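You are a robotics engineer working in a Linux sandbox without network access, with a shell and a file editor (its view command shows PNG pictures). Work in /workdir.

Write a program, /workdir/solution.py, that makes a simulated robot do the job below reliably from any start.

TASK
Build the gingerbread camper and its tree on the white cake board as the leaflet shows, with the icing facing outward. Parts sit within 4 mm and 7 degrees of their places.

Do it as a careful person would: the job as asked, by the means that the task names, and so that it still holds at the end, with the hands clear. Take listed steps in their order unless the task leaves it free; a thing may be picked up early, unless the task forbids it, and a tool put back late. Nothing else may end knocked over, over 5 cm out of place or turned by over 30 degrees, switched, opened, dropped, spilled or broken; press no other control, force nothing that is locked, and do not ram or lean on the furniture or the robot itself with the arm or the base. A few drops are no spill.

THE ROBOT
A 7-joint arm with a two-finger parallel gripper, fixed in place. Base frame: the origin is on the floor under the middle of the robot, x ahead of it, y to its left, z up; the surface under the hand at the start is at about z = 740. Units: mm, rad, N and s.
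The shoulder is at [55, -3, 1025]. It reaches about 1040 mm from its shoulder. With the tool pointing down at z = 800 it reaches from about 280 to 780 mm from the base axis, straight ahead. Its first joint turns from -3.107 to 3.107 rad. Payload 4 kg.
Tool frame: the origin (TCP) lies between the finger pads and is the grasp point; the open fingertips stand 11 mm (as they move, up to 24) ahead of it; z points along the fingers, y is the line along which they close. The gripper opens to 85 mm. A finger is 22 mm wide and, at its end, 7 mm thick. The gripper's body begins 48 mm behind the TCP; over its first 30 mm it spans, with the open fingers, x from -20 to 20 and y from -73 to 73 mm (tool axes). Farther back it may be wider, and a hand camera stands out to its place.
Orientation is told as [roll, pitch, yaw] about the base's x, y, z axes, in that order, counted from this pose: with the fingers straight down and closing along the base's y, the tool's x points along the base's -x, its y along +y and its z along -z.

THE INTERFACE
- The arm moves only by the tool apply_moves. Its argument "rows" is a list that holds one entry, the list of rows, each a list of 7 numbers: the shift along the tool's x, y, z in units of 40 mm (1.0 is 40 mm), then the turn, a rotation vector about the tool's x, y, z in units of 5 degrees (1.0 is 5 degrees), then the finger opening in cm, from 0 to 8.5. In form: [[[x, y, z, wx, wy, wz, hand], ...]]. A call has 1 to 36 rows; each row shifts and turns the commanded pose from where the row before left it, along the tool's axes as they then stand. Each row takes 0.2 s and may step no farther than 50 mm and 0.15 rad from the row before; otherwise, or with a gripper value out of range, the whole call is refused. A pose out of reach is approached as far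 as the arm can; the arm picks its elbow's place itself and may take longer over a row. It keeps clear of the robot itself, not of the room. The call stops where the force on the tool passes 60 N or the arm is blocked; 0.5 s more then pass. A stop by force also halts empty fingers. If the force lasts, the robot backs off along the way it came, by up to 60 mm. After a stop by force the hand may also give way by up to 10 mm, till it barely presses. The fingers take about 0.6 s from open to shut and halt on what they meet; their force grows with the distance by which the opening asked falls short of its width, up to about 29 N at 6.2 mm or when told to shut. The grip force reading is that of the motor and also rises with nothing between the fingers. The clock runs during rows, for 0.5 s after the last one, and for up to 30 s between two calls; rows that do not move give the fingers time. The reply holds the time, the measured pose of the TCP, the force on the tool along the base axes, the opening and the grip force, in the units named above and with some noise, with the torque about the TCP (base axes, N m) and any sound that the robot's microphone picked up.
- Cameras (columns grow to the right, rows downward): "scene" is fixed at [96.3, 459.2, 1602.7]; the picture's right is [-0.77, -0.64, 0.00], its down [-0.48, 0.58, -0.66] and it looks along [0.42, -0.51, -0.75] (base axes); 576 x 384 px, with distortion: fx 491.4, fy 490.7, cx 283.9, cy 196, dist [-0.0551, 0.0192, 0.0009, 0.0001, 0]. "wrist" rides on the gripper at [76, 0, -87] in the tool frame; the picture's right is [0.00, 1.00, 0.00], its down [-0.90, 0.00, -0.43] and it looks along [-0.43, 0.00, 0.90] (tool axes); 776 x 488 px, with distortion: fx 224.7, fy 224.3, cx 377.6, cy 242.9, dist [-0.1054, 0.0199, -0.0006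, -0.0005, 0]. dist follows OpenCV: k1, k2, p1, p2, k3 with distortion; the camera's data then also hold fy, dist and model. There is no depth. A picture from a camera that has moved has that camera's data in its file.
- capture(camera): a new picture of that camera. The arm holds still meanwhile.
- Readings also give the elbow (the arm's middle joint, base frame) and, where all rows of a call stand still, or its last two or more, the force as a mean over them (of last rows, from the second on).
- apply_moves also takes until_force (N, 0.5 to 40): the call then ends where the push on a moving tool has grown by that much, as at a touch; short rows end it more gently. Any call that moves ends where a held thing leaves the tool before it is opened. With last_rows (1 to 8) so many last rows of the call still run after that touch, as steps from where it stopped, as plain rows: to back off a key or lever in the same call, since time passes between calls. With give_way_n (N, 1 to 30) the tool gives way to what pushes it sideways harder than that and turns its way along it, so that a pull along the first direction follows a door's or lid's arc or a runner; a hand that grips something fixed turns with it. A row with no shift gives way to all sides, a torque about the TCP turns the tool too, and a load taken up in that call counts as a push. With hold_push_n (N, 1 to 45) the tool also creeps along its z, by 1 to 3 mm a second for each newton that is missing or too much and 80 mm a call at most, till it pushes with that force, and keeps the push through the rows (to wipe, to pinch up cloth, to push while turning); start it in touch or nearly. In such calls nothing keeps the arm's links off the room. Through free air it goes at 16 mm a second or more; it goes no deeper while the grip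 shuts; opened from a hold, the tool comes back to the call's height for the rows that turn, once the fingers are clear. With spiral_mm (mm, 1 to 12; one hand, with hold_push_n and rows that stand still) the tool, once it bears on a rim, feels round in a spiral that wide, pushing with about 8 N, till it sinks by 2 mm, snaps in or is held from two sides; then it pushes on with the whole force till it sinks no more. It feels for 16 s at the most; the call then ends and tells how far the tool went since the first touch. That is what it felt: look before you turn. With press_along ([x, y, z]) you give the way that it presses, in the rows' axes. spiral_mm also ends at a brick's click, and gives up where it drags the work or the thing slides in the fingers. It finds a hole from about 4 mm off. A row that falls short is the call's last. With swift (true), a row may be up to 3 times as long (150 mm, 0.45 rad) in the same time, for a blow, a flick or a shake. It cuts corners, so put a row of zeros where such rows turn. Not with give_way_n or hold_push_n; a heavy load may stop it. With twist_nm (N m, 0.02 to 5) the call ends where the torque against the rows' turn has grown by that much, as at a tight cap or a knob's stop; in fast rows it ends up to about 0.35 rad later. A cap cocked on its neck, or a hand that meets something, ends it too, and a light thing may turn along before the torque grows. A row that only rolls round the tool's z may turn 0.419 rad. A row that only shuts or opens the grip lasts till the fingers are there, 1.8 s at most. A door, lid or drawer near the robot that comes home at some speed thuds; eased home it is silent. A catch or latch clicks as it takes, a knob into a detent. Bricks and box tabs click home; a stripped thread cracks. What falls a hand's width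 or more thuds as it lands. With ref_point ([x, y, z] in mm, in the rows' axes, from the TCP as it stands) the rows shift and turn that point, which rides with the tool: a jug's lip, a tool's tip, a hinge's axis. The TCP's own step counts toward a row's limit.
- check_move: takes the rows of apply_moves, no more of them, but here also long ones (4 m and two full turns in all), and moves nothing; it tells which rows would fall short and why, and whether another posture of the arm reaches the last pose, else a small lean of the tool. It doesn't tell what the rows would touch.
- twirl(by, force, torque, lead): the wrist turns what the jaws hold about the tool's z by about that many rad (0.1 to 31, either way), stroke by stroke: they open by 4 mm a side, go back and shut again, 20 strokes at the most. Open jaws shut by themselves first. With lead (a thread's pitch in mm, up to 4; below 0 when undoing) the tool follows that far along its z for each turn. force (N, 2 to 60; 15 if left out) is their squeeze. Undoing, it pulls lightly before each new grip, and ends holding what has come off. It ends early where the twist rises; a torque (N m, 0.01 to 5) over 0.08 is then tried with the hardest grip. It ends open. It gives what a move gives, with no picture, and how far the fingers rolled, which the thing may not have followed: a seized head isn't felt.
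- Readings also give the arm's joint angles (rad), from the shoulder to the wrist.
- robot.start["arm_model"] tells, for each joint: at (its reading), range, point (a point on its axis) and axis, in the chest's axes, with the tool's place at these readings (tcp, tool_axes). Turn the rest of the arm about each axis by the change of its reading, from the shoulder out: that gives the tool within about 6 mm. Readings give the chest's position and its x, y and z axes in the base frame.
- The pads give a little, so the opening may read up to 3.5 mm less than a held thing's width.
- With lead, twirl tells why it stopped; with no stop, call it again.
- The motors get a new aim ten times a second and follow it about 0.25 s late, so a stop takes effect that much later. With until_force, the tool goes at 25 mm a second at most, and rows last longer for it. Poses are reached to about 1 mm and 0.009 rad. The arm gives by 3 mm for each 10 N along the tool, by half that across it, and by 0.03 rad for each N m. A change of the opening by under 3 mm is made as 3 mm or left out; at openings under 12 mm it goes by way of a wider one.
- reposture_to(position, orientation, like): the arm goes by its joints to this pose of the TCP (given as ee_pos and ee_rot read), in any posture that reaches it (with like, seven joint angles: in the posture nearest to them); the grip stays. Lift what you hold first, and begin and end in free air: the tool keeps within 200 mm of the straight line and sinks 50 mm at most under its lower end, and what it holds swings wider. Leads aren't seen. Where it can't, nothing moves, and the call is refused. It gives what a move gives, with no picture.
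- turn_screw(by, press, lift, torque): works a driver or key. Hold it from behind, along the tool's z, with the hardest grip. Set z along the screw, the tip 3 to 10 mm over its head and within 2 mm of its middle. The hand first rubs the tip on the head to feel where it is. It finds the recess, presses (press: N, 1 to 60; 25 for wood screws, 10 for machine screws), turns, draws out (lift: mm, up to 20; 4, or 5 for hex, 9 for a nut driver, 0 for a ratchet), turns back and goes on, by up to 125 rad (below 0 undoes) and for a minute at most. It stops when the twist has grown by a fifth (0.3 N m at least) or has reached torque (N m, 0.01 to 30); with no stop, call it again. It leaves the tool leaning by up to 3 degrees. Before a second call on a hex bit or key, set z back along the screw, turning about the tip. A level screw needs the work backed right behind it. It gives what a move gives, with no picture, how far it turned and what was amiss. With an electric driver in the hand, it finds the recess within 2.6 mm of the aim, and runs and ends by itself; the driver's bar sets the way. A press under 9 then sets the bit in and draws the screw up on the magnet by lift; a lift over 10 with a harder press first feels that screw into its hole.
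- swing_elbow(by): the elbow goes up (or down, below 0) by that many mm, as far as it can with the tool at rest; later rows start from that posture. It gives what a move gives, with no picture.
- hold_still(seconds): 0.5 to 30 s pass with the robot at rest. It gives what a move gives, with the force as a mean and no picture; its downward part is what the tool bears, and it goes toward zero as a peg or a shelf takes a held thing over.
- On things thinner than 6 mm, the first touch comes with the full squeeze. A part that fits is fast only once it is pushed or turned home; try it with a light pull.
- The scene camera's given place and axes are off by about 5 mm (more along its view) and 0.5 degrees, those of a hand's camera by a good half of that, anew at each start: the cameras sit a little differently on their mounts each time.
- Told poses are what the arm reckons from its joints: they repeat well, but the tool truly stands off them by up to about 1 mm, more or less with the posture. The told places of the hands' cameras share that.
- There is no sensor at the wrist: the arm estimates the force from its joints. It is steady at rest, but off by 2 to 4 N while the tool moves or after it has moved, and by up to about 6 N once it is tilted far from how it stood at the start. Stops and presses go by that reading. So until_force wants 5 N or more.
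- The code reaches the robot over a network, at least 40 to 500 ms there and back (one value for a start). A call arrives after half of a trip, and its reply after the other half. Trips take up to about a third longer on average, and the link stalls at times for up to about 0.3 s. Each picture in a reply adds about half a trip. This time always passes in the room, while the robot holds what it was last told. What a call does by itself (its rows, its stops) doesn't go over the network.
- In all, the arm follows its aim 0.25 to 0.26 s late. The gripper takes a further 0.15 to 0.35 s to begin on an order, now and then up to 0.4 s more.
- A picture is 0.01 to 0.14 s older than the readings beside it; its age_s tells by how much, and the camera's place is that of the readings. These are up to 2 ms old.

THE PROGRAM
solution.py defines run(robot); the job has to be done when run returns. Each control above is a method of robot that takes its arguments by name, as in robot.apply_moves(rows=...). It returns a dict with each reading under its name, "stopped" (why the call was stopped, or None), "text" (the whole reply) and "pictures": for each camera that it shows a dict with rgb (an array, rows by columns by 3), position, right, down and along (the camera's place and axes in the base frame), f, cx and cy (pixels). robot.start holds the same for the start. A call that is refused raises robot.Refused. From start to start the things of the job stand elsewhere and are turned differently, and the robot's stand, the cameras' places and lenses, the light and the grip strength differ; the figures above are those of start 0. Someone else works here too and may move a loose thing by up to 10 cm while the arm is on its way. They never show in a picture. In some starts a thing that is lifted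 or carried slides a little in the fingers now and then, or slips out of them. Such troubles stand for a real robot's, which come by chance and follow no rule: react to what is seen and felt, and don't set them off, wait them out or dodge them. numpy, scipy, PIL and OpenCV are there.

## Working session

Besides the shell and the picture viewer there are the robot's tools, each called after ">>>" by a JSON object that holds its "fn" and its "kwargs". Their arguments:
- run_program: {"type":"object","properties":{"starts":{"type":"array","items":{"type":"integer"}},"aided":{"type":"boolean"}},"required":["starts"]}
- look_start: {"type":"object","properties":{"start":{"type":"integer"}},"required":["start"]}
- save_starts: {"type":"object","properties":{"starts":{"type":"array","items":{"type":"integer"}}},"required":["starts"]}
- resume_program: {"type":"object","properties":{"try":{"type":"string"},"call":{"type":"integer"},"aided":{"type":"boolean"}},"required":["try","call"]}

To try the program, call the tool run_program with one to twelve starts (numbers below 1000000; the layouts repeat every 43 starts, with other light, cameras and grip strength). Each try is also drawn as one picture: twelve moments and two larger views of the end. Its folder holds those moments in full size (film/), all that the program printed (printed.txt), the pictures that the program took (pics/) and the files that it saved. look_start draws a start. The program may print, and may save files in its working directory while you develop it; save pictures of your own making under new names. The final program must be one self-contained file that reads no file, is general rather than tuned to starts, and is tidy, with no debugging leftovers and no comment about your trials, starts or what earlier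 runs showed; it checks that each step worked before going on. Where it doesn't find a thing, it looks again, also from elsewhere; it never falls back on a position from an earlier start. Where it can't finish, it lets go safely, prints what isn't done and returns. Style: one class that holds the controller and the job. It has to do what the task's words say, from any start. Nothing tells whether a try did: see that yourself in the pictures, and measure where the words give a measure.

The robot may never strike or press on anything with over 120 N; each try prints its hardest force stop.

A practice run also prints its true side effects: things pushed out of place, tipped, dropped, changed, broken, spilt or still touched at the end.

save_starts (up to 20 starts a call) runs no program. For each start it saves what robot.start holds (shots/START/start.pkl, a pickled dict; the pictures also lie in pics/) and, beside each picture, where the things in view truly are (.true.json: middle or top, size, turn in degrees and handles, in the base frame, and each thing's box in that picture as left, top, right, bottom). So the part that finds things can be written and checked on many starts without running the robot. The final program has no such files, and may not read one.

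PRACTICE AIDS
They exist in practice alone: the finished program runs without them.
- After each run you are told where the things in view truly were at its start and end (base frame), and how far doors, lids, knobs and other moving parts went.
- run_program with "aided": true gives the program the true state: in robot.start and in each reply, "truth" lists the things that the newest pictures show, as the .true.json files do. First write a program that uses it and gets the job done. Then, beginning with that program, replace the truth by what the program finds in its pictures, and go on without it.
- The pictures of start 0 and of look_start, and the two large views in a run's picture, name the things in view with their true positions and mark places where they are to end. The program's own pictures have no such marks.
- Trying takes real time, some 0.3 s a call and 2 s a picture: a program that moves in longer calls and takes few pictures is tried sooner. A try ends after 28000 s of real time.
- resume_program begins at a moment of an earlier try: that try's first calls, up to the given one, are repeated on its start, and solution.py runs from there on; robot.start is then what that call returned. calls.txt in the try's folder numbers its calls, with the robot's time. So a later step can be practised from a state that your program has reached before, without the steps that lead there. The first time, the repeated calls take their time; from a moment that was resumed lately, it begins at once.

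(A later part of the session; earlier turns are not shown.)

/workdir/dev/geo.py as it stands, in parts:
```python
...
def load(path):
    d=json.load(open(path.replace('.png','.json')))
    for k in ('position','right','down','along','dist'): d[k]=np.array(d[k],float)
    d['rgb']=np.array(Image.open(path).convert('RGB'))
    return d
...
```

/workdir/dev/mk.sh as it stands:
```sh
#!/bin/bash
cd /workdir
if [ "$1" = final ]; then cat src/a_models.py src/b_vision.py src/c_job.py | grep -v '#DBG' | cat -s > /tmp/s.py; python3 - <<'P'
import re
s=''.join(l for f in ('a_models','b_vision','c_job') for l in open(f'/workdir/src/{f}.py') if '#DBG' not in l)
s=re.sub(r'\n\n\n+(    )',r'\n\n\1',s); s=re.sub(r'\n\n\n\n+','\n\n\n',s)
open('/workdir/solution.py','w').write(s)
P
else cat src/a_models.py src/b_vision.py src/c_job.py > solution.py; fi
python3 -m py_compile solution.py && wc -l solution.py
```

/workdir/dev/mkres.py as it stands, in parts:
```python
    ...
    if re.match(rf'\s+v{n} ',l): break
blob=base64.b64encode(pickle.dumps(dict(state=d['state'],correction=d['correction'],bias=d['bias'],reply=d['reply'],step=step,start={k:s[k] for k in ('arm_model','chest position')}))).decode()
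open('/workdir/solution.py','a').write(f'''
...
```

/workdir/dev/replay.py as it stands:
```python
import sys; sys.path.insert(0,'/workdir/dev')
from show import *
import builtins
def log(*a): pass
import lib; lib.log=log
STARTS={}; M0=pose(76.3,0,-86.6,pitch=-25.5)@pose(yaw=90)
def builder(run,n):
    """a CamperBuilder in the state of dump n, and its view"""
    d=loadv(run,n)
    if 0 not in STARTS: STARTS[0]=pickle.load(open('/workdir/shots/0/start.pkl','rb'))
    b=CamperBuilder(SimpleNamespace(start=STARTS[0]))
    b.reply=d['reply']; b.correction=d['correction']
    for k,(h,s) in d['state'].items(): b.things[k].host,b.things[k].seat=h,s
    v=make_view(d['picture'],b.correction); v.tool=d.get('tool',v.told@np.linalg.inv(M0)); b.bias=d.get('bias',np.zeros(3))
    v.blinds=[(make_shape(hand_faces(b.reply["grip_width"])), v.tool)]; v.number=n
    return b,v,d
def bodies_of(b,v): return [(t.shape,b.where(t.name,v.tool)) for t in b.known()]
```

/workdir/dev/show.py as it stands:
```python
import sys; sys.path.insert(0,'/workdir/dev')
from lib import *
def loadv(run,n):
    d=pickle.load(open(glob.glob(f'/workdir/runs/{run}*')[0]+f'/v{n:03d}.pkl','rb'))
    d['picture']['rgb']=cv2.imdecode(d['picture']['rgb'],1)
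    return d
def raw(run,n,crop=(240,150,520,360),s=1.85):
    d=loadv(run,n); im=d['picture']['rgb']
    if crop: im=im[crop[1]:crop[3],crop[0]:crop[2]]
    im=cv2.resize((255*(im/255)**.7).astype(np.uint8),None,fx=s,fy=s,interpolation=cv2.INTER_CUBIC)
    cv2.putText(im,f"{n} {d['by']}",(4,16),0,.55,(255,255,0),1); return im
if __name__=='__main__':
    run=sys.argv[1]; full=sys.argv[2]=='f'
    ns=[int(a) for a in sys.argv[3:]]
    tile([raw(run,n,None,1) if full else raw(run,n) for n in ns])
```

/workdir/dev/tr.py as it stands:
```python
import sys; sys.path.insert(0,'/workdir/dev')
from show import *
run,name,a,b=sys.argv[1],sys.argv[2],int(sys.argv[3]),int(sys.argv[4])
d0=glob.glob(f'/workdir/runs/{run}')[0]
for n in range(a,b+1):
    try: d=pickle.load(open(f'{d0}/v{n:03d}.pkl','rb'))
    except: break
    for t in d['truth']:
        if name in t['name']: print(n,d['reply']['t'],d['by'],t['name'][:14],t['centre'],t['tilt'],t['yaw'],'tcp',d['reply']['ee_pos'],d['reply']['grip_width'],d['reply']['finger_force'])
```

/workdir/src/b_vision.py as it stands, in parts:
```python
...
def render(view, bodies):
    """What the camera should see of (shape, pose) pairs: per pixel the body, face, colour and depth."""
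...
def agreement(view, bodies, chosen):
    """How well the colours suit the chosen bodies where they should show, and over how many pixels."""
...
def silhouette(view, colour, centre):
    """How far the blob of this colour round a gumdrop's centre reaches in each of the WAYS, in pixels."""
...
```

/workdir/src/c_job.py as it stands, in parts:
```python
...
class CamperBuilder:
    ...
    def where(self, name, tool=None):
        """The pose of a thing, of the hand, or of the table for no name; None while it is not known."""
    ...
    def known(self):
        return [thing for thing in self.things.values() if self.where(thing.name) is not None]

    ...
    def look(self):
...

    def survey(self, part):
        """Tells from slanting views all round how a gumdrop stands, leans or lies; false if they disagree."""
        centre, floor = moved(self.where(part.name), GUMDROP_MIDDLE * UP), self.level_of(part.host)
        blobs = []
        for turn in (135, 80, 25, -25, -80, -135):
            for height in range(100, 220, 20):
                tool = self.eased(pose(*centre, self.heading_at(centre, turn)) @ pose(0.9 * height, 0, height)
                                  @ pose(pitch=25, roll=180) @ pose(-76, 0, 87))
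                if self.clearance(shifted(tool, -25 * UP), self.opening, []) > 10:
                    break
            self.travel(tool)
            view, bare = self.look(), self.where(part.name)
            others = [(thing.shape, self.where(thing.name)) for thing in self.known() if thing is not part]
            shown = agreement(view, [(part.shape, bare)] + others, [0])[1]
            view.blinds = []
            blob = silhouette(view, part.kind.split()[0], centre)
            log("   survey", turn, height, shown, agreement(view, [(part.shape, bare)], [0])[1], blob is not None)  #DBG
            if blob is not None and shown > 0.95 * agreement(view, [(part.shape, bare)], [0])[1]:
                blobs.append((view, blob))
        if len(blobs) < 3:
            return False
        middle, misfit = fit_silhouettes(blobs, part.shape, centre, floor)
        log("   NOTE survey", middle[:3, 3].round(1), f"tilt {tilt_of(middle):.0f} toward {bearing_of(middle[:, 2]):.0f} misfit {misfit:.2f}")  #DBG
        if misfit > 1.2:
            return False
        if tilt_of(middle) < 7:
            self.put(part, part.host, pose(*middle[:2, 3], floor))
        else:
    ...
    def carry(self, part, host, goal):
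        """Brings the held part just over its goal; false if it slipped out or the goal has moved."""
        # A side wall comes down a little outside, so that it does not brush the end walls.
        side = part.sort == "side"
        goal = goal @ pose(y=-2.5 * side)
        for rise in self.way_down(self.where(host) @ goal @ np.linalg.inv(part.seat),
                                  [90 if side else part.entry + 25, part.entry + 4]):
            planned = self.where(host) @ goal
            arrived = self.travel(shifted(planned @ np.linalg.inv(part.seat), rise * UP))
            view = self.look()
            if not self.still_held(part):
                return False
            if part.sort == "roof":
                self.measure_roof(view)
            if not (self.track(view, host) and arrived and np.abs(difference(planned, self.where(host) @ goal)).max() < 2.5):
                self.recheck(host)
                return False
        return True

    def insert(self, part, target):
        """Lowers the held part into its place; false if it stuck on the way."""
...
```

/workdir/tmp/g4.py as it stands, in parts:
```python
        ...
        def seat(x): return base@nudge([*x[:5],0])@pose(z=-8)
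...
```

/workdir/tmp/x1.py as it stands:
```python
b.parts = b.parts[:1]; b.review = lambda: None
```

>>> {"fn": "resume_program", "kwargs": {"try": "025_start17", "call": 222, "aided": true}}

```text
start 17: the program crashed; ended at 341 s after 0 calls; force stops 0; side effects: none; picture: runs/036_start17/film.png
truly, at the start (base frame, mm): slotted cake board middle [435.0, -393.0, 751.0], turned -29.0 degrees; door side cookie middle [609.0, -222.0, 801.0], turned -124.0 degrees; window side cookie middle [671.0, -264.0, 801.0], turned 56.0 degrees; end wall cookie middle [760.0, -266.0, 793.0], turned -124.0 degrees; chocolate wheel cookie middle [212.0, -517.0, 771.0], turned -145.0 degrees; end wall cookie middle [706.0, -346.0, 793.0], turned -124.0 degrees; chocolate wheel cookie middle [136.0, -569.0, 771.0], turned -145.0 degrees; roof cookie middle [363.0, -644.0, 751.0], turned 67.0 degrees; red gumdrop middle [103.0, -537.0, 772.0], turned -145.0 degrees; green gumdrop middle [194.0, -475.0, 772.0], turned -145.0 degrees; yellow gumdrop middle [148.0, -506.0, 772.0], turned -145.0 degrees; forked tree cookie middle [243.0, -562.0, 792.0], turned -145.0 degrees; pointed tree cookie middle [167.0, -614.0, 796.0], turned -145.0 degrees; small cookie holder middle [180.0, -551.0, 751.0], turned -145.0 degrees
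truly, at the end (base frame, mm): slotted cake board middle [435.0, -393.0, 751.0], turned -29.0 degrees; door side cookie middle [384.0, -408.0, 801.0], turned -29.0 degrees; window side cookie middle [420.0, -343.0, 801.0], turned 151.0 degrees; chocolate wheel cookie middle [408.0, -319.0, 771.0], turned 151.0 degrees; roof cookie middle [401.0, -375.0, 855.0], turned -29.0 degrees; red gumdrop middle [103.0, -537.0, 772.0], turned -145.0 degrees; green gumdrop middle [194.0, -475.0, 772.0], turned -145.0 degrees; yellow gumdrop middle [220.0, -512.0, 767.0], turned -146.0 degrees; forked tree cookie middle [243.0, -562.0, 792.0], turned -145.0 degrees; pointed tree cookie middle [167.0, -614.0, 796.0], turned -145.0 degrees; small cookie holder middle [180.0, -551.0, 751.0], turned -145.0 degrees
Traceback (most recent call last):
  File "solution.py", line 1337, in run
    CamperBuilder(robot).build()
    ~~~~~~~~~~~~~~~~~~~~~~~~~~^^
  File "solution.py", line 1321, in build
    self.find_kit()
    ~~~~~~~~~~~~~^^
  File "solution.py", line 1312, in find_kit
    scene = make_view(self.robot.start["pictures"]["scene"])
                      ~~~~~~~~~~~~~~~~~~~~~~~~~~~~^^^^^^^^^
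KeyError: 'scene'
```

```bash
cd /workdir; sed -i "s/bias=d\['bias'\]/bias=d.get('bias',0*d['correction'][0,:3])/" dev/mkres.py; python3 dev/mkres.py 025_start17 67 tmp/x1.py
```

```text
1337 solution.py
step yellow gumdrop call 222 (if no scene pictures were taken) 110 110
```

>>> {"fn": "resume_program", "kwargs": {"try": "025_start17", "call": 222, "aided": true}}

```text
start 17: the program ran to its end; ended at 530 s after 100 calls; force stops 0; side effects: none; picture: runs/037_start17/film.png
truly, at the start (base frame, mm): slotted cake board middle [435.0, -393.0, 751.0], turned -29.0 degrees; door side cookie middle [609.0, -222.0, 801.0], turned -124.0 degrees; window side cookie middle [671.0, -264.0, 801.0], turned 56.0 degrees; end wall cookie middle [760.0, -266.0, 793.0], turned -124.0 degrees; chocolate wheel cookie middle [212.0, -517.0, 771.0], turned -145.0 degrees; end wall cookie middle [706.0, -346.0, 793.0], turned -124.0 degrees; chocolate wheel cookie middle [136.0, -569.0, 771.0], turned -145.0 degrees; roof cookie middle [363.0, -644.0, 751.0], turned 67.0 degrees; red gumdrop middle [103.0, -537.0, 772.0], turned -145.0 degrees; green gumdrop middle [194.0, -475.0, 772.0], turned -145.0 degrees; yellow gumdrop middle [148.0, -506.0, 772.0], turned -145.0 degrees; forked tree cookie middle [243.0, -562.0, 792.0], turned -145.0 degrees; pointed tree cookie middle [167.0, -614.0, 796.0], turned -145.0 degrees; small cookie holder middle [180.0, -551.0, 751.0], turned -145.0 degrees
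truly, at the end (base frame, mm): slotted cake board middle [435.0, -393.0, 751.0], turned -29.0 degrees; door side cookie middle [384.0, -408.0, 801.0], turned -29.0 degrees; window side cookie middle [420.0, -343.0, 801.0], turned 151.0 degrees; end wall cookie middle [457.0, -406.0, 793.0], turned 61.0 degrees; chocolate wheel cookie middle [408.0, -319.0, 771.0], turned 151.0 degrees; roof cookie middle [401.0, -376.0, 855.0], turned -29.0 degrees; red gumdrop middle [103.0, -537.0, 772.0], turned -145.0 degrees; green gumdrop middle [194.0, -475.0, 772.0], turned -145.0 degrees; yellow gumdrop middle [455.0, -380.0, 861.0], turned -175.0 degrees; forked tree cookie middle [243.0, -562.0, 792.0], turned -145.0 degrees; pointed tree cookie middle [167.0, -614.0, 796.0], turned -145.0 degrees; large cookie holder middle [671.0, -264.0, 751.0], turned -124.0 degrees; leaflet middle [606.0, -668.0, 873.0], turned -135.0 degrees; small cookie holder middle [180.0, -551.0, 751.0], turned -145.0 degrees
The camper and its tree are built.
```

```bash
cd /workdir; r=$(ls runs | tail -1); cut -c1-200 runs/$r/log.txt | grep -v "fit small\|fit cake\|fit roof\|feel"; python3 dev/tr.py $r yellow 1 60 | cut -c1-130
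```

```text
STEP yellow gumdrop 340.3
   plan yellow gumdrop: cost 0.1 roof heading 60 pitch 0 lean 0 goal 9
   v1 fit yellow gumdrop: [-0.8   1.62] +-[1.07 0.63] share 0.22 n 6 colour 0.45 area 232 least 0.16
   PICK FAILED
   v3 fit yellow gumdrop: [-1.26  0.11] +-[0.52 0.59] share 0.58 n 18 colour 0.94 area 315 least 0.43
   survey 135 120 604 623 True
   survey 80 160 351 363 True
   survey 25 120 259 642 False
   survey -25 160 351 363 True
   survey -80 140 459 475 True
   survey -135 100 864 878 True
   silhouettes 5 [(np.float64(4.0), 0.4, -0.6, 0.7), (np.float64(4.1), 0.4, -0.6, 0.7), (np.float64(6.3), 0.2, -0.4, 0.9), (np.float64(6.4), 0.2, -0.4, 0.9)]
   NOTE survey [ 219.1 -512.8  765.4] tilt 44 toward -55 misfit 0.53
   plan yellow gumdrop: cost 18.1 small holder NOTE righting sense 1 pitches [ 0.         44.32842675] cover 1.9 left 0 height 9.0
   v10 fit yellow gumdrop: [-0.13 -0.77] +-[0.5  0.47] share 0.81 n 22 colour 0.97 area 246 least 0.68
   v11 fit yellow gumdrop: [-0.13 -0.95] +-[0.34 0.23] share 0.79 n 30 colour 0.95 area 483 least 0.68
   v12 fit yellow gumdrop: [-1.39  0.12] +-[0.23 0.28] share 0.75 n 21 colour 0.88 area 536 least 0.60
   grip asked 17.95 gap 17.7 force 0.0 [-1.8, -0.8, -0.7]
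   grip asked 17.00 gap 16.8 force 0.6 [-1.9, -0.5, -0.7]
   grip asked 16.05 gap 16.3 force 2.2 [-1.9, -0.6, -0.6]
   closed 16.3 2.2 [-1.9, -0.6, -0.6] [-0.53  0.37 -0.19 -0.29 -0.29  0.06]
   lifted 16.3 1.6 [-0.8, 0.2, -1.8]
   seated [0.03 0.03 0.32] [-1.6, 0.2, 2.2] 16.3 1.9
   v16 fit yellow gumdrop: [-0.81  0.1 ] +-[0.24 0.25] share 1.00 n 36 colour 0.97 area 438 least 1.00
   v18 fit yellow gumdrop: [-0.86 -0.26] +-[0.33 0.37] share 1.00 n 26 colour 0.93 area 230 least 1.00
   survey 135 100 851 869 True
   survey 80 100 858 870 True
   survey 25 120 614 631 True
   survey -25 100 856 869 True
   survey -80 100 874 887 True
   survey -135 100 854 870 True
   silhouettes 6 [(np.float64(1.8), 0.0, -0.0, 1.0), (np.float64(1.9), 0.0, -0.0, 1.0), (np.float64(19.7), -1.0, -0.1, -0.1), (np.float64(19.8), -0.5, -0.9, -0.2)]
   NOTE survey [ 147.6 -505.7  770.8] tilt 1 toward -19 misfit 0.33
   plan yellow gumdrop: cost 0.1 roof heading 270 pitch 0 lean 0 goal 2
   v25 fit yellow gumdrop: [-0.07  0.76] +-[0.36 0.42] share 1.00 n 27 colour 0.97 area 233 least 1.00
   v26 fit yellow gumdrop: [ 0.13 -0.19] +-[0.19 0.22] share 1.00 n 41 colour 0.97 area 534 least 1.00
   v27 fit yellow gumdrop: [-0.15  0.34] +-[0.15 0.19] share 1.00 n 52 colour 0.94 area 838 least 1.00
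   grip asked 15.95 gap 16.3 force 0.1 [-1.7, -2.3, -1.7]
   grip asked 15.60 gap 16.3 force 2.2 [-1.1, -1.9, -1.9]
   closed 16.3 2.1 [-1.0, -1.8, -1.7] [ 0.65  0.01  0.29 -0.   -0.    0.06]
   lifted 16.3 2.4 [-0.5, -0.1, -2.0]
   seated [-0.32  0.21 -0.  ] [-2.3, 0.7, -0.7] 16.3 2.0
   v30 fit yellow gumdrop: [-0.2  -0.37] +-[0.33 0.33] share 0.78 n 18 colour 0.96 area 509 least 0.69
STEP review 0
1 344.5 look yellow gumdrop [220.0, -512.0, 767.0] 51 -146.0 tcp [146.6, -507.5, 916.1] 30.8 0.1
2 350.9 look yellow gumdrop [220.0, -512.0, 767.0] 51 -146.0 tcp [120.3, -564.2, 953.0] 30.8 0.1
3 352.8 look yellow gumdrop [220.0, -512.0, 767.0] 51 -146.0 tcp [88.1, -516.4, 933.3] 30.8 0.0
4 359.1 look yellow gumdrop [220.0, -512.0, 767.0] 51 -146.0 tcp [217.6, -508.8, 842.7] 30.8 0.0
5 364.7 look yellow gumdrop [220.0, -512.0, 767.0] 51 -146.0 tcp [254.4, -506.1, 884.0] 30.8 0.1
6 371.4 look yellow gumdrop [220.0, -512.0, 767.0] 51 -146.0 tcp [217.6, -512.1, 843.0] 30.8 0.0
7 376.6 look yellow gumdrop [220.0, -512.0, 767.0] 51 -146.0 tcp [211.0, -548.1, 883.0] 30.8 0.0
8 382.4 look yellow gumdrop [220.0, -512.0, 767.0] 51 -146.0 tcp [198.6, -519.7, 863.8] 30.8 0.1
9 390.0 look yellow gumdrop [220.0, -512.0, 767.0] 51 -146.0 tcp [230.6, -518.5, 823.4] 30.8 0.1
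10 397.4 look yellow gumdrop [220.0, -512.0, 767.0] 51 -146.0 tcp [222.5, -517.4, 915.9] 33.6 0.2
11 402.4 look yellow gumdrop [220.0, -512.0, 767.0] 51 -146.0 tcp [222.5, -516.6, 822.5] 33.6 0.0
12 405.9 look yellow gumdrop [220.0, -512.0, 767.0] 51 -146.0 tcp [222.5, -517.1, 787.5] 33.6 0.1
13 419.5 look yellow gumdrop [148.0, -505.0, 907.0] 7 153.0 tcp [153.5, -496.2, 925.7] 16.3 2.3
14 424.9 look yellow gumdrop [148.0, -507.0, 801.0] 6 153.0 tcp [152.5, -497.6, 820.1] 16.3 1.5
15 427.0 look yellow gumdrop [147.0, -505.0, 780.0] 6 154.0 tcp [152.3, -496.2, 798.8] 16.3 1.6
16 436.0 look yellow gumdrop [148.0, -505.0, 772.0] 0 154.0 tcp [153.2, -496.0, 825.9] 30.4 0.0
17 442.1 look yellow gumdrop [148.0, -505.0, 772.0] 0 154.0 tcp [120.7, -564.1, 953.4] 30.4 0.1
18 443.9 look yellow gumdrop [148.0, -505.0, 772.0] 0 154.0 tcp [89.6, -515.9, 932.7] 30.4 0.1
19 450.9 look yellow gumdrop [148.0, -505.0, 772.0] 0 154.0 tcp [139.1, -518.3, 823.3] 30.4 0.0
20 459.0 look yellow gumdrop [148.0, -505.0, 772.0] 0 154.0 tcp [132.6, -505.4, 823.4] 30.4 0.1
21 466.3 look yellow gumdrop [148.0, -505.0, 772.0] 0 154.0 tcp [149.6, -507.0, 843.2] 30.4 0.0
22 474.2 look yellow gumdrop [148.0, -505.0, 772.0] 0 154.0 tcp [152.0, -490.3, 823.4] 30.4 0.1
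23 482.4 look yellow gumdrop [148.0, -505.0, 772.0] 0 154.0 tcp [163.3, -500.3, 822.9] 30.4 0.1
24 490.3 look yellow gumdrop [148.0, -505.0, 772.0] 0 154.0 tcp [160.4, -513.8, 823.5] 30.4 0.1
25 496.8 look yellow gumdrop [148.0, -505.0, 772.0] 0 154.0 tcp [148.7, -505.8, 915.6] 30.4 0.0
26 501.6 look yellow gumdrop [148.0, -505.0, 772.0] 0 154.0 tcp [147.7, -505.3, 827.4] 30.4 0.1
27 506.1 look yellow gumdrop [148.0, -505.0, 772.0] 0 154.0 tcp [148.0, -505.1, 792.5] 30.4 0.0
28 518.3 look yellow gumdrop [457.0, -381.0, 890.0] 1 -175.0 tcp [456.3, -379.9, 911.1] 16.3 2.0
29 520.5 look yellow gumdrop [456.0, -381.0, 869.0] 1 -175.0 tcp [455.5, -379.7, 889.8] 16.3 2.6
30 529.6 look yellow gumdrop [455.0, -380.0, 861.0] 0 -175.0 tcp [454.8, -380.5, 916.8] 29.9 0.0
```

```bash
cd /workdir; echo 'b.parts = b.parts[:1]; b.review = lambda: None; log("inspect", b.inspect(b.parts[0]))' > tmp/x2.py; python3 dev/mkres.py 025_start17 77 tmp/x2.py
```

```text
1337 solution.py
step yellow gumdrop call 278 (if no scene pictures were taken) 110 110
```

>>> {"fn": "resume_program", "kwargs": {"try": "025_start17", "call": 278, "aided": true}}

```text
start 17: the program crashed; ended at 620 s after 131 calls; force stops 0; side effects: none; picture: runs/038_start17/film.png
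truly, at the start (base frame, mm): slotted cake board middle [435.0, -393.0, 751.0], turned -29.0 degrees; door side cookie middle [609.0, -222.0, 801.0], turned -124.0 degrees; window side cookie middle [671.0, -264.0, 801.0], turned 56.0 degrees; end wall cookie middle [760.0, -266.0, 793.0], turned -124.0 degrees; chocolate wheel cookie middle [212.0, -517.0, 771.0], turned -145.0 degrees; end wall cookie middle [706.0, -346.0, 793.0], turned -124.0 degrees; chocolate wheel cookie middle [136.0, -569.0, 771.0], turned -145.0 degrees; roof cookie middle [363.0, -644.0, 751.0], turned 67.0 degrees; red gumdrop middle [103.0, -537.0, 772.0], turned -145.0 degrees; green gumdrop middle [194.0, -475.0, 772.0], turned -145.0 degrees; yellow gumdrop middle [148.0, -506.0, 772.0], turned -145.0 degrees; forked tree cookie middle [243.0, -562.0, 792.0], turned -145.0 degrees; pointed tree cookie middle [167.0, -614.0, 796.0], turned -145.0 degrees; small cookie holder middle [180.0, -551.0, 751.0], turned -145.0 degrees
truly, at the end (base frame, mm): slotted cake board middle [435.0, -393.0, 751.0], turned -29.0 degrees; door side cookie middle [384.0, -408.0, 801.0], turned -29.0 degrees; window side cookie middle [420.0, -343.0, 801.0], turned 151.0 degrees; chocolate wheel cookie middle [408.0, -319.0, 771.0], turned 151.0 degrees; roof cookie middle [400.0, -375.0, 855.0], turned -29.0 degrees; red gumdrop middle [103.0, -537.0, 772.0], turned -145.0 degrees; green gumdrop middle [194.0, -475.0, 772.0], turned -145.0 degrees; yellow gumdrop middle [458.0, -384.0, 862.0], turned -151.0 degrees; forked tree cookie middle [243.0, -562.0, 792.0], turned -145.0 degrees; pointed tree cookie middle [167.0, -614.0, 796.0], turned -145.0 degrees; large cookie holder middle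 [671.0, -264.0, 751.0], turned -124.0 degrees; camping bowl middle [781.0, -60.0, 764.0], turned -135.0 degrees; camping bowl middle [926.0, -57.0, 764.0], turned -135.0 degrees; camping bowl middle [785.0, 85.0, 764.0], turned -135.0 degrees
Traceback (most recent call last):
  File "solution.py", line 1352, in run
    b.parts = b.parts[:1]; b.review = lambda: None; log("inspect", b.inspect(b.parts[0]))
                                                                   ~~~~~~~~~^^^^^^^^^^^^
  File "solution.py", line 1259, in inspect
    self.locate(part)
    ~~~~~~~~~~~^^^^^^
  File "solution.py", line 1047, in locate
    raise RuntimeError(f"the {part.name} was not found")
RuntimeError: the yellow gumdrop was not found
```

```bash
cd /workdir; r=$(ls runs | tail -1); cut -c1-200 runs/$r/log.txt | grep -v "fit small\|fit cake\|fit roof\|feel\| survey -\?[0-9]"; python3 dev/tr.py $r yellow 1 60 | cut -c1-130 | awk '{k=$6$7$8$9} k!=p{print} {p=k}'
```

```text
   v1 fit yellow gumdrop: [-0.21 -0.37] +-[0.3  0.41] share 0.67 n 16 colour 0.98 area 538 least 0.50
   v3 fit yellow gumdrop: [-1.85 -0.22] +-[0.38 0.32] share 0.76 n 19 colour 0.98 area 492 least 0.73
   v10 fit yellow gumdrop: [ 2.04 -1.15] +-[1.1  1.37] share 0.17 n 5 colour 0.49 area 600 least 0.09
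   v10 fit yellow gumdrop: [0.33 2.12] +-[0.36 0.33] share 0.77 n 20 colour 0.98 area 493 least 0.74
   v10 fit yellow gumdrop: [ 4.42 -2.39] +-[1.14 1.11] share 0.15 n 4 colour 0.49 area 219 least 0.22
   v10 fit yellow gumdrop: [ 0.97 -1.94] +-[2.35 2.02] share 0.08 n 2 colour 0.49 area 204 least 0.20
   v10 fit yellow gumdrop: [0. 0.] +-[4. 4.] share 0.00 n 0 colour 0.51 area 192 least 0.10
   v10 fit yellow gumdrop: [ 3.48 -1.52] +-[1.82 2.06] share 0.14 n 3 colour 0.50 area 180 least 0.26
   v17 fit yellow gumdrop: [-0.74  0.15] +-[1.03 0.9 ] share 0.50 n 8 colour 0.99 area 179 least 0.50
   v17 fit yellow gumdrop: [ 1.23 -1.83] +-[3.45 2.63] share 0.05 n 1 colour 0.49 area 134 least 0.21
   v17 fit yellow gumdrop: [-1.6  -2.02] +-[1.4  1.68] share 0.14 n 3 colour 0.48 area 249 least 0.21
   v17 fit yellow gumdrop: [ 1.18 -1.95] +-[3.1  2.66] share 0.10 n 2 colour 0.50 area 144 least 0.26
   v17 fit yellow gumdrop: [-1.4  1.5] +-[2.52 1.8 ] share 0.21 n 4 colour 0.47 area 124 least 0.40
   v17 fit yellow gumdrop: [0.06 0.9 ] +-[1.6 1.6] share 0.28 n 5 colour 0.48 area 110 least 0.41
   v25 fit yellow gumdrop: [0. 0.] +-[4. 4.] share 0.00 n 0 colour 0.48 area 103 least 0.21
   v25 fit yellow gumdrop: [0. 0.] +-[4. 4.] share 0.00 n 0 colour 0.49 area 3 least 0.00
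   v26 fit yellow gumdrop: [-1.9  -2.96] +-[2.1 2. ] share 0.14 n 3 colour 0.50 area 244 least 0.13
   v26 fit yellow gumdrop: [ 1.51 -0.87] +-[0.65 0.6 ] share 0.55 n 11 colour 0.98 area 192 least 0.56
   v26 fit yellow gumdrop: [-0.17 -1.12] +-[1.01 1.47] share 0.82 n 14 colour 0.78 area 99 least 0.80
   v33 fit yellow gumdrop: [-1.11  3.26] +-[1.17 0.97] share 0.80 n 8 colour 0.97 area 172 least 0.69
   v33 fit yellow gumdrop: [ 1.01 -0.87] +-[2.98 1.61] share 0.12 n 2 colour 0.49 area 97 least 0.33
   v33 fit yellow gumdrop: [-0.3  -0.26] +-[1.35 1.83] share 0.55 n 6 colour 0.50 area 78 least 0.63
   v33 fit yellow gumdrop: [0. 0.] +-[4. 4.] share 0.00 n 0 colour 0.49 area 88 least 0.28
   v33 fit yellow gumdrop: [ 0.75 -0.09] +-[2.11 2.19] share 0.38 n 6 colour 0.50 area 83 least 0.55
   v33 fit yellow gumdrop: [ 0.74 -0.87] +-[1.91 1.73] share 0.38 n 6 colour 0.49 area 82 least 0.59
   v40 fit yellow gumdrop: [-1.15  2.17] +-[2.11 2.27] share 0.20 n 4 colour 0.50 area 141 least 0.19
   v40 fit yellow gumdrop: [-1.91  1.28] +-[2.64 3.46] share 0.05 n 1 colour 0.50 area 148 least 0.14
   v40 fit yellow gumdrop: [ 1.1  -0.37] +-[1.76 2.87] share 0.21 n 4 colour 0.48 area 125 least 0.21
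   v40 fit yellow gumdrop: [ 1.47 -0.42] +-[1.71 3.08] share 0.11 n 2 colour 0.50 area 119 least 0.22
   v40 fit yellow gumdrop: [-2.7  -0.81] +-[1.07 1.65] share 0.71 n 10 colour 0.90 area 152 least 0.64
   v47 fit yellow gumdrop: [1.91 1.71] +-[1.65 1.24] share 0.21 n 4 colour 0.48 area 113 least 0.31
   v47 fit yellow gumdrop: [ 1.05 -0.51] +-[1.73 2.1 ] share 0.22 n 4 colour 0.50 area 105 least 0.31
1 406.3 look yellow gumdrop [458.0, -384.0, 862.0] 69 -151.0 tcp [454.7, -380.5, 911.5] 31.3 0.0
```

```bash
cd /workdir; grep " survey" runs/038_start17/log.txt | head -14; python3 dev/show.py 038_start17 f 4 5 6 7
```

```text
   survey 135 100 851 889 True
   survey 80 100 812 880 True
   survey 25 100 773 884 True
   survey -25 100 739 857 True
   survey -80 100 761 877 True
   survey -135 100 783 874 True
   survey 135 100 798 884 True
   survey 80 100 748 859 True
   survey 25 100 747 866 True
   survey -25 100 763 879 True
   survey -80 100 819 877 True
   survey -135 100 843 884 True
   survey 135 100 832 885 True
   survey 80 100 787 883 True
```

View /workdir/tmp/a.png

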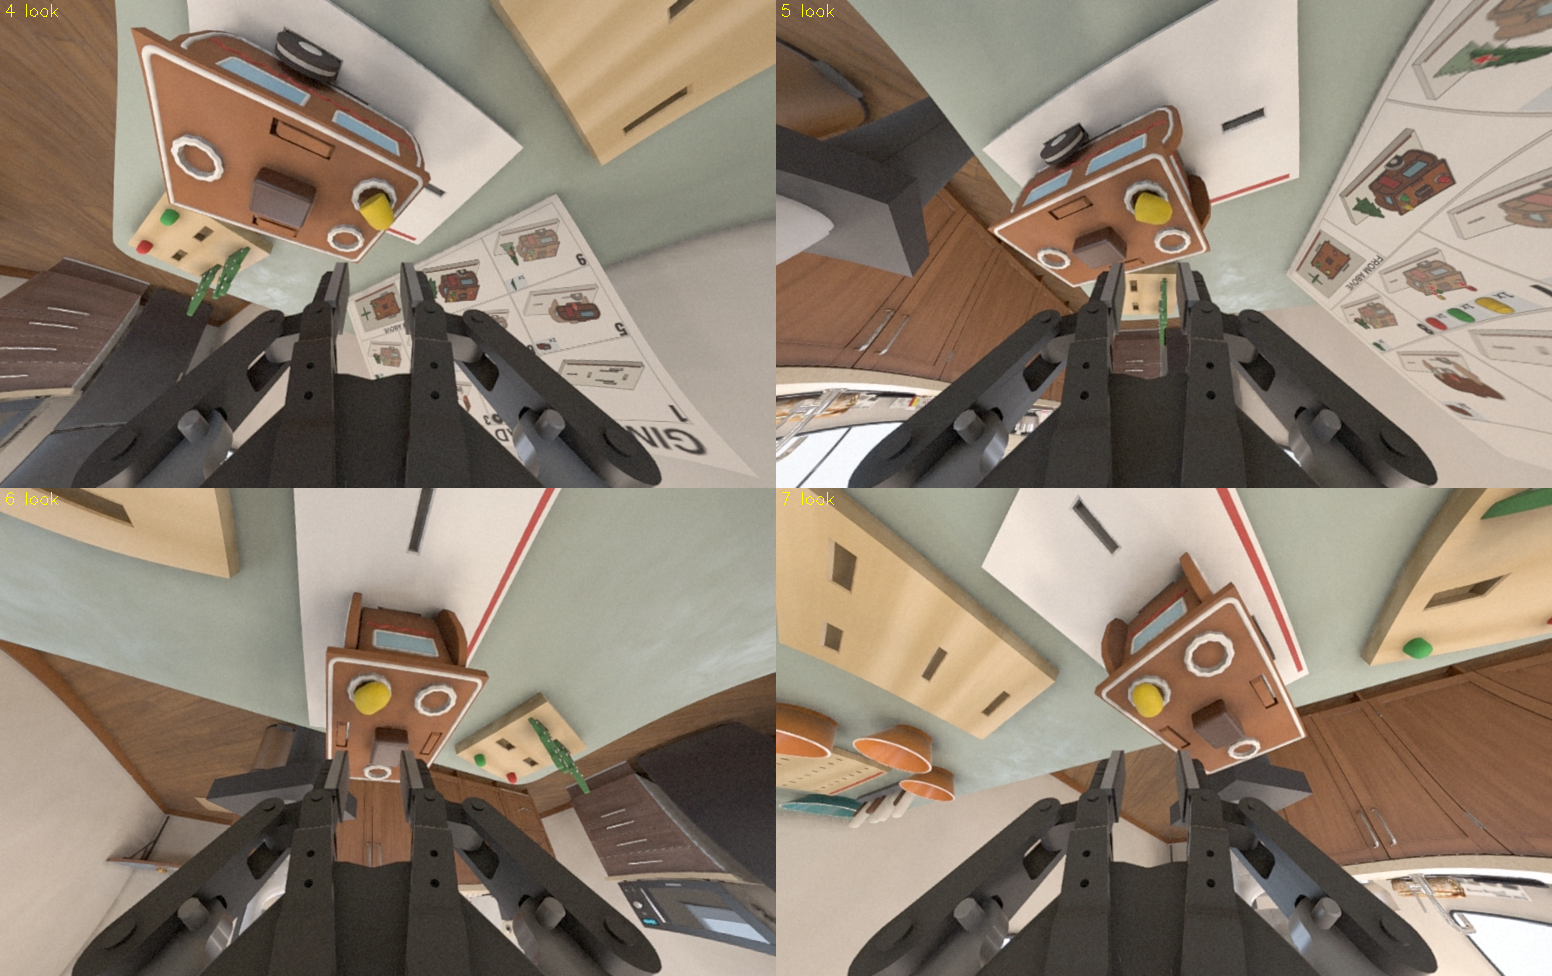

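```bash
cd /workdir; python3 - <<'P'
p='/workdir/src/c_job.py'; s=open(p).read()
i=s.index('            view, bare = self.look(), self.where(part.name)'); j=s.index('        if len(blobs) < 3:')
s=s[:i]+'''            view = self.look()
            blob = silhouette(view, part.kind.split()[0], centre)
            if blob is not None and self.shows_whole(view, part):
                blobs.append((view, blob))
'''+s[j:]
s=s.replace('''    def survey(self, part):''','''    def shows_whole(self, view, part):
        """Whether neither the hand nor another part stands between the camera and this part."""
        bare = copy(view)
        bare.blinds = []
        bodies = [(thing.shape, self.where(thing.name)) for thing in [part] + self.known() if thing.name != part.host]
        return agreement(view, bodies, [0])[1] > 0.93 * agreement(bare, bodies[:1], [0])[1]

    def survey(self, part):''')
open(p,'w').write(s)
P
python3 dev/mkres.py 025_start17 77 tmp/x2.py; python3 - <<'P'
import json,glob,numpy as np,pickle
for s in range(20):
    T=[t for f in glob.glob(f'/workdir/shots/{s}/pics/*.true.json') for t in (lambda j: j if isinstance(j,list) else j.get('things',[]))(json.load(open(f)))]
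    L=[t for t in T if 'leaflet' in t['name']]
    if not L:
        for f in sorted(glob.glob(f'/workdir/runs/02[156]_start{s}/v*.pkl'))[:14]:
            T+=pickle.load(open(f,'rb'))['truth'] or []
        L=[t for t in T if 'leaflet' in t['name']]
    if not L: print(s,'none'); continue
    l=L[0]; a=np.radians(l['yaw']); R=np.array([[np.cos(a),np.sin(a)],[-np.sin(a),np.cos(a)]])
    print(s,l['centre'],l.get('size'),l['yaw'],{k:(R@(np.array(next((t for t in T if k in t['name']),l)['centre'][:2])-l['centre'][:2])).round().tolist() for k in ('board','small','large','roof')})
P
```

```text
1340 solution.py
step yellow gumdrop call 278 (if no scene pictures were taken) 110 110
0 [787.0, -144.0, 873.0] [420.0, 193.0, 265.0] -89.0 {'board': [-40.0, -304.0], 'small': [256.0, -419.0], 'large': [-367.0, -256.0], 'roof': [187.0, -221.0]}
1 [577.0, -721.0, 873.0] [420.0, 193.0, 265.0] -141.0 {'board': [45.0, -315.0], 'small': [286.0, -381.0], 'large': [-251.0, -355.0], 'roof': [344.0, -177.0]}
2 [700.0, -650.0, 873.0] [420.0, 193.0, 265.0] -128.0 {'board': [-49.0, -265.0], 'small': [224.0, -387.0], 'large': [-377.0, -351.0], 'roof': [-71.0, -468.0]}
3 [602.0, -522.0, 873.0] [420.0, 193.0, 265.0] -139.0 {'board': [85.0, -286.0], 'small': [437.0, -344.0], 'large': [-172.0, -242.0], 'roof': [352.0, -167.0]}
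4 [793.0, -2.0, 873.0] [420.0, 193.0, 265.0] -90.0 {'board': [82.0, -293.0], 'small': [0.0, 0.0], 'large': [-231.0, -290.0], 'roof': [350.0, -230.0]}
5 [662.0, -561.0, 873.0] [420.0, 193.0, 265.0] -129.0 {'board': [1.0, -294.0], 'small': [232.0, -423.0], 'large': [-271.0, -263.0], 'roof': [285.0, -194.0]}
6 [691.0, -581.0, 873.0] [420.0, 193.0, 265.0] -145.0 {'board': [122.0, -270.0], 'small': [420.0, -337.0], 'large': [-152.0, -370.0], 'roof': [342.0, -15.0]}
7 [663.0, -598.0, 873.0] [420.0, 193.0, 265.0] -129.0 {'board': [77.0, -270.0], 'small': [335.0, -470.0], 'large': [-239.0, -256.0], 'roof': [400.0, -265.0]}
8 [858.0, -191.0, 873.0] [420.0, 193.0, 265.0] -84.0 {'board': [-101.0, -345.0], 'small': [205.0, -440.0], 'large': [-398.0, -346.0], 'roof': [228.0, -255.0]}
9 [617.0, -650.0, 873.0] [420.0, 193.0, 265.0] -144.0 {'board': [85.0, -403.0], 'small': [379.0, -375.0], 'large': [-256.0, -313.0], 'roof': [346.0, -156.0]}
10 [497.0, -622.0, 873.0] [420.0, 193.0, 265.0] -130.0 {'board': [43.0, -301.0], 'small': [271.0, -395.0], 'large': [-240.0, -306.0], 'roof': [315.0, -192.0]}
11 [610.0, -642.0, 873.0] [420.0, 193.0, 265.0] -139.0 {'board': [107.0, -358.0], 'small': [371.0, -398.0], 'large': [-202.0, -401.0], 'roof': [347.0, -192.0]}
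12 [592.0, -578.0, 873.0] [420.0, 193.0, 265.0] -124.0 {'board': [53.0, -321.0], 'small': [277.0, -400.0], 'large': [-319.0, -279.0], 'roof': [320.0, -201.0]}
13 [647.0, -656.0, 873.0] [420.0, 193.0, 265.0] -119.0 {'board': [15.0, -363.0], 'small': [248.0, -458.0], 'large': [-299.0, -281.0], 'roof': [335.0, -241.0]}
14 [525.0, -687.0, 873.0] [420.0, 193.0, 265.0] -136.0 {'board': [-19.0, -328.0], 'small': [287.0, -380.0], 'large': [-336.0, -293.0], 'roof': [312.0, -193.0]}
15 [579.0, -496.0, 873.0] [420.0, 193.0, 265.0] -143.0 {'board': [44.0, -274.0], 'small': [336.0, -342.0], 'large': [0.0, 0.0], 'roof': [351.0, -106.0]}
16 [769.0, -210.0, 873.0] [420.0, 193.0, 265.0] -91.0 {'board': [-60.0, -253.0], 'small': [242.0, -370.0], 'large': [-354.0, -188.0], 'roof': [286.0, -184.0]}
17 [606.0, -668.0, 873.0] [420.0, 193.0, 265.0] -135.0 {'board': [-74.0, -315.0], 'small': [218.0, -384.0], 'large': [-332.0, -240.0], 'roof': [155.0, -189.0]}
18 [658.0, -702.0, 873.0] [420.0, 193.0, 265.0] -126.0 {'board': [2.0, -355.0], 'small': [267.0, -417.0], 'large': [-277.0, -333.0], 'roof': [316.0, -207.0]}
19 [610.0, -720.0, 873.0] [420.0, 193.0, 265.0] -141.0 {'board': [138.0, -343.0], 'small': [386.0, -390.0], 'large': [-221.0, -370.0], 'roof': [352.0, -136.0]}
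```

>>> {"fn": "resume_program", "kwargs": {"try": "025_start17", "call": 278, "aided": true}}

```text
start 17: the program crashed; ended at 624 s after 131 calls; force stops 0; side effects: none; picture: runs/039_start17/film.png
truly, at the start (base frame, mm): slotted cake board middle [435.0, -393.0, 751.0], turned -29.0 degrees; door side cookie middle [609.0, -222.0, 801.0], turned -124.0 degrees; window side cookie middle [671.0, -264.0, 801.0], turned 56.0 degrees; end wall cookie middle [760.0, -266.0, 793.0], turned -124.0 degrees; chocolate wheel cookie middle [212.0, -517.0, 771.0], turned -145.0 degrees; end wall cookie middle [706.0, -346.0, 793.0], turned -124.0 degrees; chocolate wheel cookie middle [136.0, -569.0, 771.0], turned -145.0 degrees; roof cookie middle [363.0, -644.0, 751.0], turned 67.0 degrees; red gumdrop middle [103.0, -537.0, 772.0], turned -145.0 degrees; green gumdrop middle [194.0, -475.0, 772.0], turned -145.0 degrees; yellow gumdrop middle [148.0, -506.0, 772.0], turned -145.0 degrees; forked tree cookie middle [243.0, -562.0, 792.0], turned -145.0 degrees; pointed tree cookie middle [167.0, -614.0, 796.0], turned -145.0 degrees; small cookie holder middle [180.0, -551.0, 751.0], turned -145.0 degrees
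truly, at the end (base frame, mm): slotted cake board middle [435.0, -393.0, 751.0], turned -29.0 degrees; door side cookie middle [384.0, -408.0, 801.0], turned -29.0 degrees; window side cookie middle [420.0, -343.0, 801.0], turned 151.0 degrees; chocolate wheel cookie middle [408.0, -319.0, 771.0], turned 151.0 degrees; roof cookie middle [400.0, -375.0, 855.0], turned -29.0 degrees; red gumdrop middle [103.0, -537.0, 772.0], turned -145.0 degrees; green gumdrop middle [194.0, -475.0, 772.0], turned -145.0 degrees; yellow gumdrop middle [458.0, -384.0, 862.0], turned -151.0 degrees; forked tree cookie middle [243.0, -562.0, 792.0], turned -145.0 degrees; pointed tree cookie middle [167.0, -614.0, 796.0], turned -145.0 degrees; large cookie holder middle [671.0, -264.0, 751.0], turned -124.0 degrees; camping bowl middle [781.0, -60.0, 764.0], turned -135.0 degrees; camping bowl middle [926.0, -57.0, 764.0], turned -135.0 degrees; camping bowl middle [785.0, 85.0, 764.0], turned -135.0 degrees
Traceback (most recent call last):
  File "solution.py", line 1355, in run
    b.parts = b.parts[:1]; b.review = lambda: None; log("inspect", b.inspect(b.parts[0]))
                                                                   ~~~~~~~~~^^^^^^^^^^^^
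  File "solution.py", line 1262, in inspect
    self.locate(part)
    ~~~~~~~~~~~^^^^^^
  File "solution.py", line 1050, in locate
    raise RuntimeError(f"the {part.name} was not found")
RuntimeError: the yellow gumdrop was not found
```

```bash
cd /workdir; r=$(ls runs | tail -1); cut -c1-200 runs/$r/log.txt | grep -v "fit small\|fit cake\|fit roof\|feel\| survey -\?[0-9]"; python3 dev/tr.py $r yellow 1 60 | cut -c1-130 | awk '{k=$6$7$8$9} k!=p{print} {p=k}'
```

```text
   v1 fit yellow gumdrop: [-0.24 -0.39] +-[0.31 0.41] share 0.65 n 15 colour 0.98 area 555 least 0.48
   v3 fit yellow gumdrop: [-1.54  0.17] +-[0.41 0.32] share 0.59 n 16 colour 0.98 area 493 least 0.55
   v10 fit yellow gumdrop: [0.73 2.63] +-[0.34 0.36] share 0.63 n 17 colour 0.98 area 494 least 0.52
   v10 fit yellow gumdrop: [-0.47 -2.36] +-[3.94 2.08] share 0.04 n 1 colour 0.50 area 198 least 0.11
   v10 fit yellow gumdrop: [0. 0.] +-[4. 4.] share 0.00 n 0 colour 0.49 area 191 least 0.11
   v10 fit yellow gumdrop: [ 2.01 -0.93] +-[1.69 3.64] share 0.18 n 2 colour 0.49 area 103 least 0.36
   v17 fit yellow gumdrop: [0.06 0.43] +-[0.83 0.81] share 0.50 n 8 colour 0.99 area 177 least 0.53
   v17 fit yellow gumdrop: [-0.03 -3.08] +-[1.14 1.49] share 0.33 n 7 colour 0.46 area 249 least 0.29
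   v17 fit yellow gumdrop: [-6.07 -1.34] +-[1.35 1.09] share 0.30 n 6 colour 0.48 area 129 least 0.38
   v17 fit yellow gumdrop: [ 1.19 -1.78] +-[3.52 2.82] share 0.05 n 1 colour 0.49 area 135 least 0.21
   v17 fit yellow gumdrop: [ 0.66 -0.65] +-[3.02 3.06] share 0.05 n 1 colour 0.50 area 142 least 0.22
   v17 fit yellow gumdrop: [-0.15  1.63] +-[3.23 1.88] share 0.11 n 2 colour 0.48 area 121 least 0.35
   v17 fit yellow gumdrop: [-1.14 -0.59] +-[1.54 0.91] share 0.44 n 8 colour 0.47 area 114 least 0.54
   v25 fit yellow gumdrop: [ 0.55 -1.16] +-[2.34 1.54] share 0.26 n 5 colour 0.50 area 110 least 0.27
   v25 fit yellow gumdrop: [0. 0.] +-[4. 4.] share 0.00 n 0 colour 0.49 area 105 least 0.21
   v25 fit yellow gumdrop: [0. 0.] +-[4. 4.] share 0.00 n 0 colour 0.47 area 4 least 0.00
   v26 fit yellow gumdrop: [-3.25 -1.03] +-[0.94 1.42] share 0.26 n 6 colour 0.49 area 225 least 0.23
   v26 fit yellow gumdrop: [-1.03 -4.03] +-[1.8  1.46] share 0.24 n 5 colour 0.50 area 243 least 0.19
   v26 fit yellow gumdrop: [ 0.12 -0.52] +-[0.92 0.72] share 0.50 n 10 colour 0.99 area 190 least 0.50
   v26 fit yellow gumdrop: [ 0.36 -2.69] +-[1.03 1.37] share 0.83 n 15 colour 0.76 area 104 least 0.80
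   v33 fit yellow gumdrop: [0.76 0.44] +-[0.76 0.72] share 0.63 n 12 colour 0.99 area 170 least 0.64
   v33 fit yellow gumdrop: [ 1.88 -2.12] +-[2.   1.48] share 0.19 n 3 colour 0.48 area 93 least 0.40
   v33 fit yellow gumdrop: [ 0.13 -0.32] +-[1.36 2.18] share 0.45 n 5 colour 0.51 area 73 least 0.57
   v33 fit yellow gumdrop: [ 0.9  -0.17] +-[2.17 2.49] share 0.25 n 4 colour 0.49 area 84 least 0.49
   v40 fit yellow gumdrop: [-2.05  1.37] +-[2.4  3.38] share 0.10 n 2 colour 0.50 area 136 least 0.16
   v40 fit yellow gumdrop: [2.58 3.08] +-[1.68 1.37] share 0.19 n 4 colour 0.51 area 146 least 0.21
   v40 fit yellow gumdrop: [-5.52 -0.21] +-[1.73 1.15] share 0.19 n 4 colour 0.47 area 144 least 0.27
   v40 fit yellow gumdrop: [0.45 0.69] +-[1.29 1.98] share 0.21 n 4 colour 0.50 area 118 least 0.25
   v40 fit yellow gumdrop: [ 1.43 -1.03] +-[2.02 2.68] share 0.21 n 4 colour 0.49 area 125 least 0.21
   v40 fit yellow gumdrop: [-1.29  0.33] +-[1.31 1.11] share 0.65 n 11 colour 0.91 area 150 least 0.62
   v40 fit yellow gumdrop: [-1.55  1.92] +-[3.42 2.13] share 0.56 n 5 colour 0.43 area 65 least 0.77
   v47 fit yellow gumdrop: [-0.58  0.39] +-[2.5  3.41] share 0.11 n 2 colour 0.50 area 111 least 0.25
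   v47 fit yellow gumdrop: [0.01 0.04] +-[4.   3.99] share 0.00 n 0 colour 0.49 area 62 least 0.47
1 406.3 look yellow gumdrop [458.0, -384.0, 862.0] 69 -151.0 tcp [454.7, -380.5, 911.5] 31.3 0.0
```

```bash
cd /workdir; cat > tmp/g5.py <<'P'
import sys; sys.path.insert(0,'/workdir/dev')
from replay import *
for n in range(4,10):
    b,v,d=builder('039_start17',n); part=b.things['yellow gumdrop']
    bodies=[(t.shape,b.where(t.name)) for t in [part]+b.known() if t.name!=part.host]
    names=[t.name for t in [part]+b.known() if t.name!=part.host]+['hand']
    r=render(v,bodies); bare=copy(v); bare.blinds=[]; r0=render(bare,bodies[:1])
    print(part.host,part.seat[:3,3].round(1),{names[k]:int(c) for k,c in zip(*np.unique(r.body[r.label][r0.label>0],return_counts=True))})
P
python3 tmp/g5.py
```

```text
roof [51.7 19.8  7. ] {'yellow gumdrop': 447}
roof [51.7 19.8  7. ] {'yellow gumdrop': 419}
roof [51.7 19.8  7. ] {'yellow gumdrop': 434}
roof [51.7 19.8  7. ] {'yellow gumdrop': 444}
roof [51.7 19.8  7. ] {'yellow gumdrop': 431}
roof [51.7 19.8  7. ] {'yellow gumdrop': 454}
```

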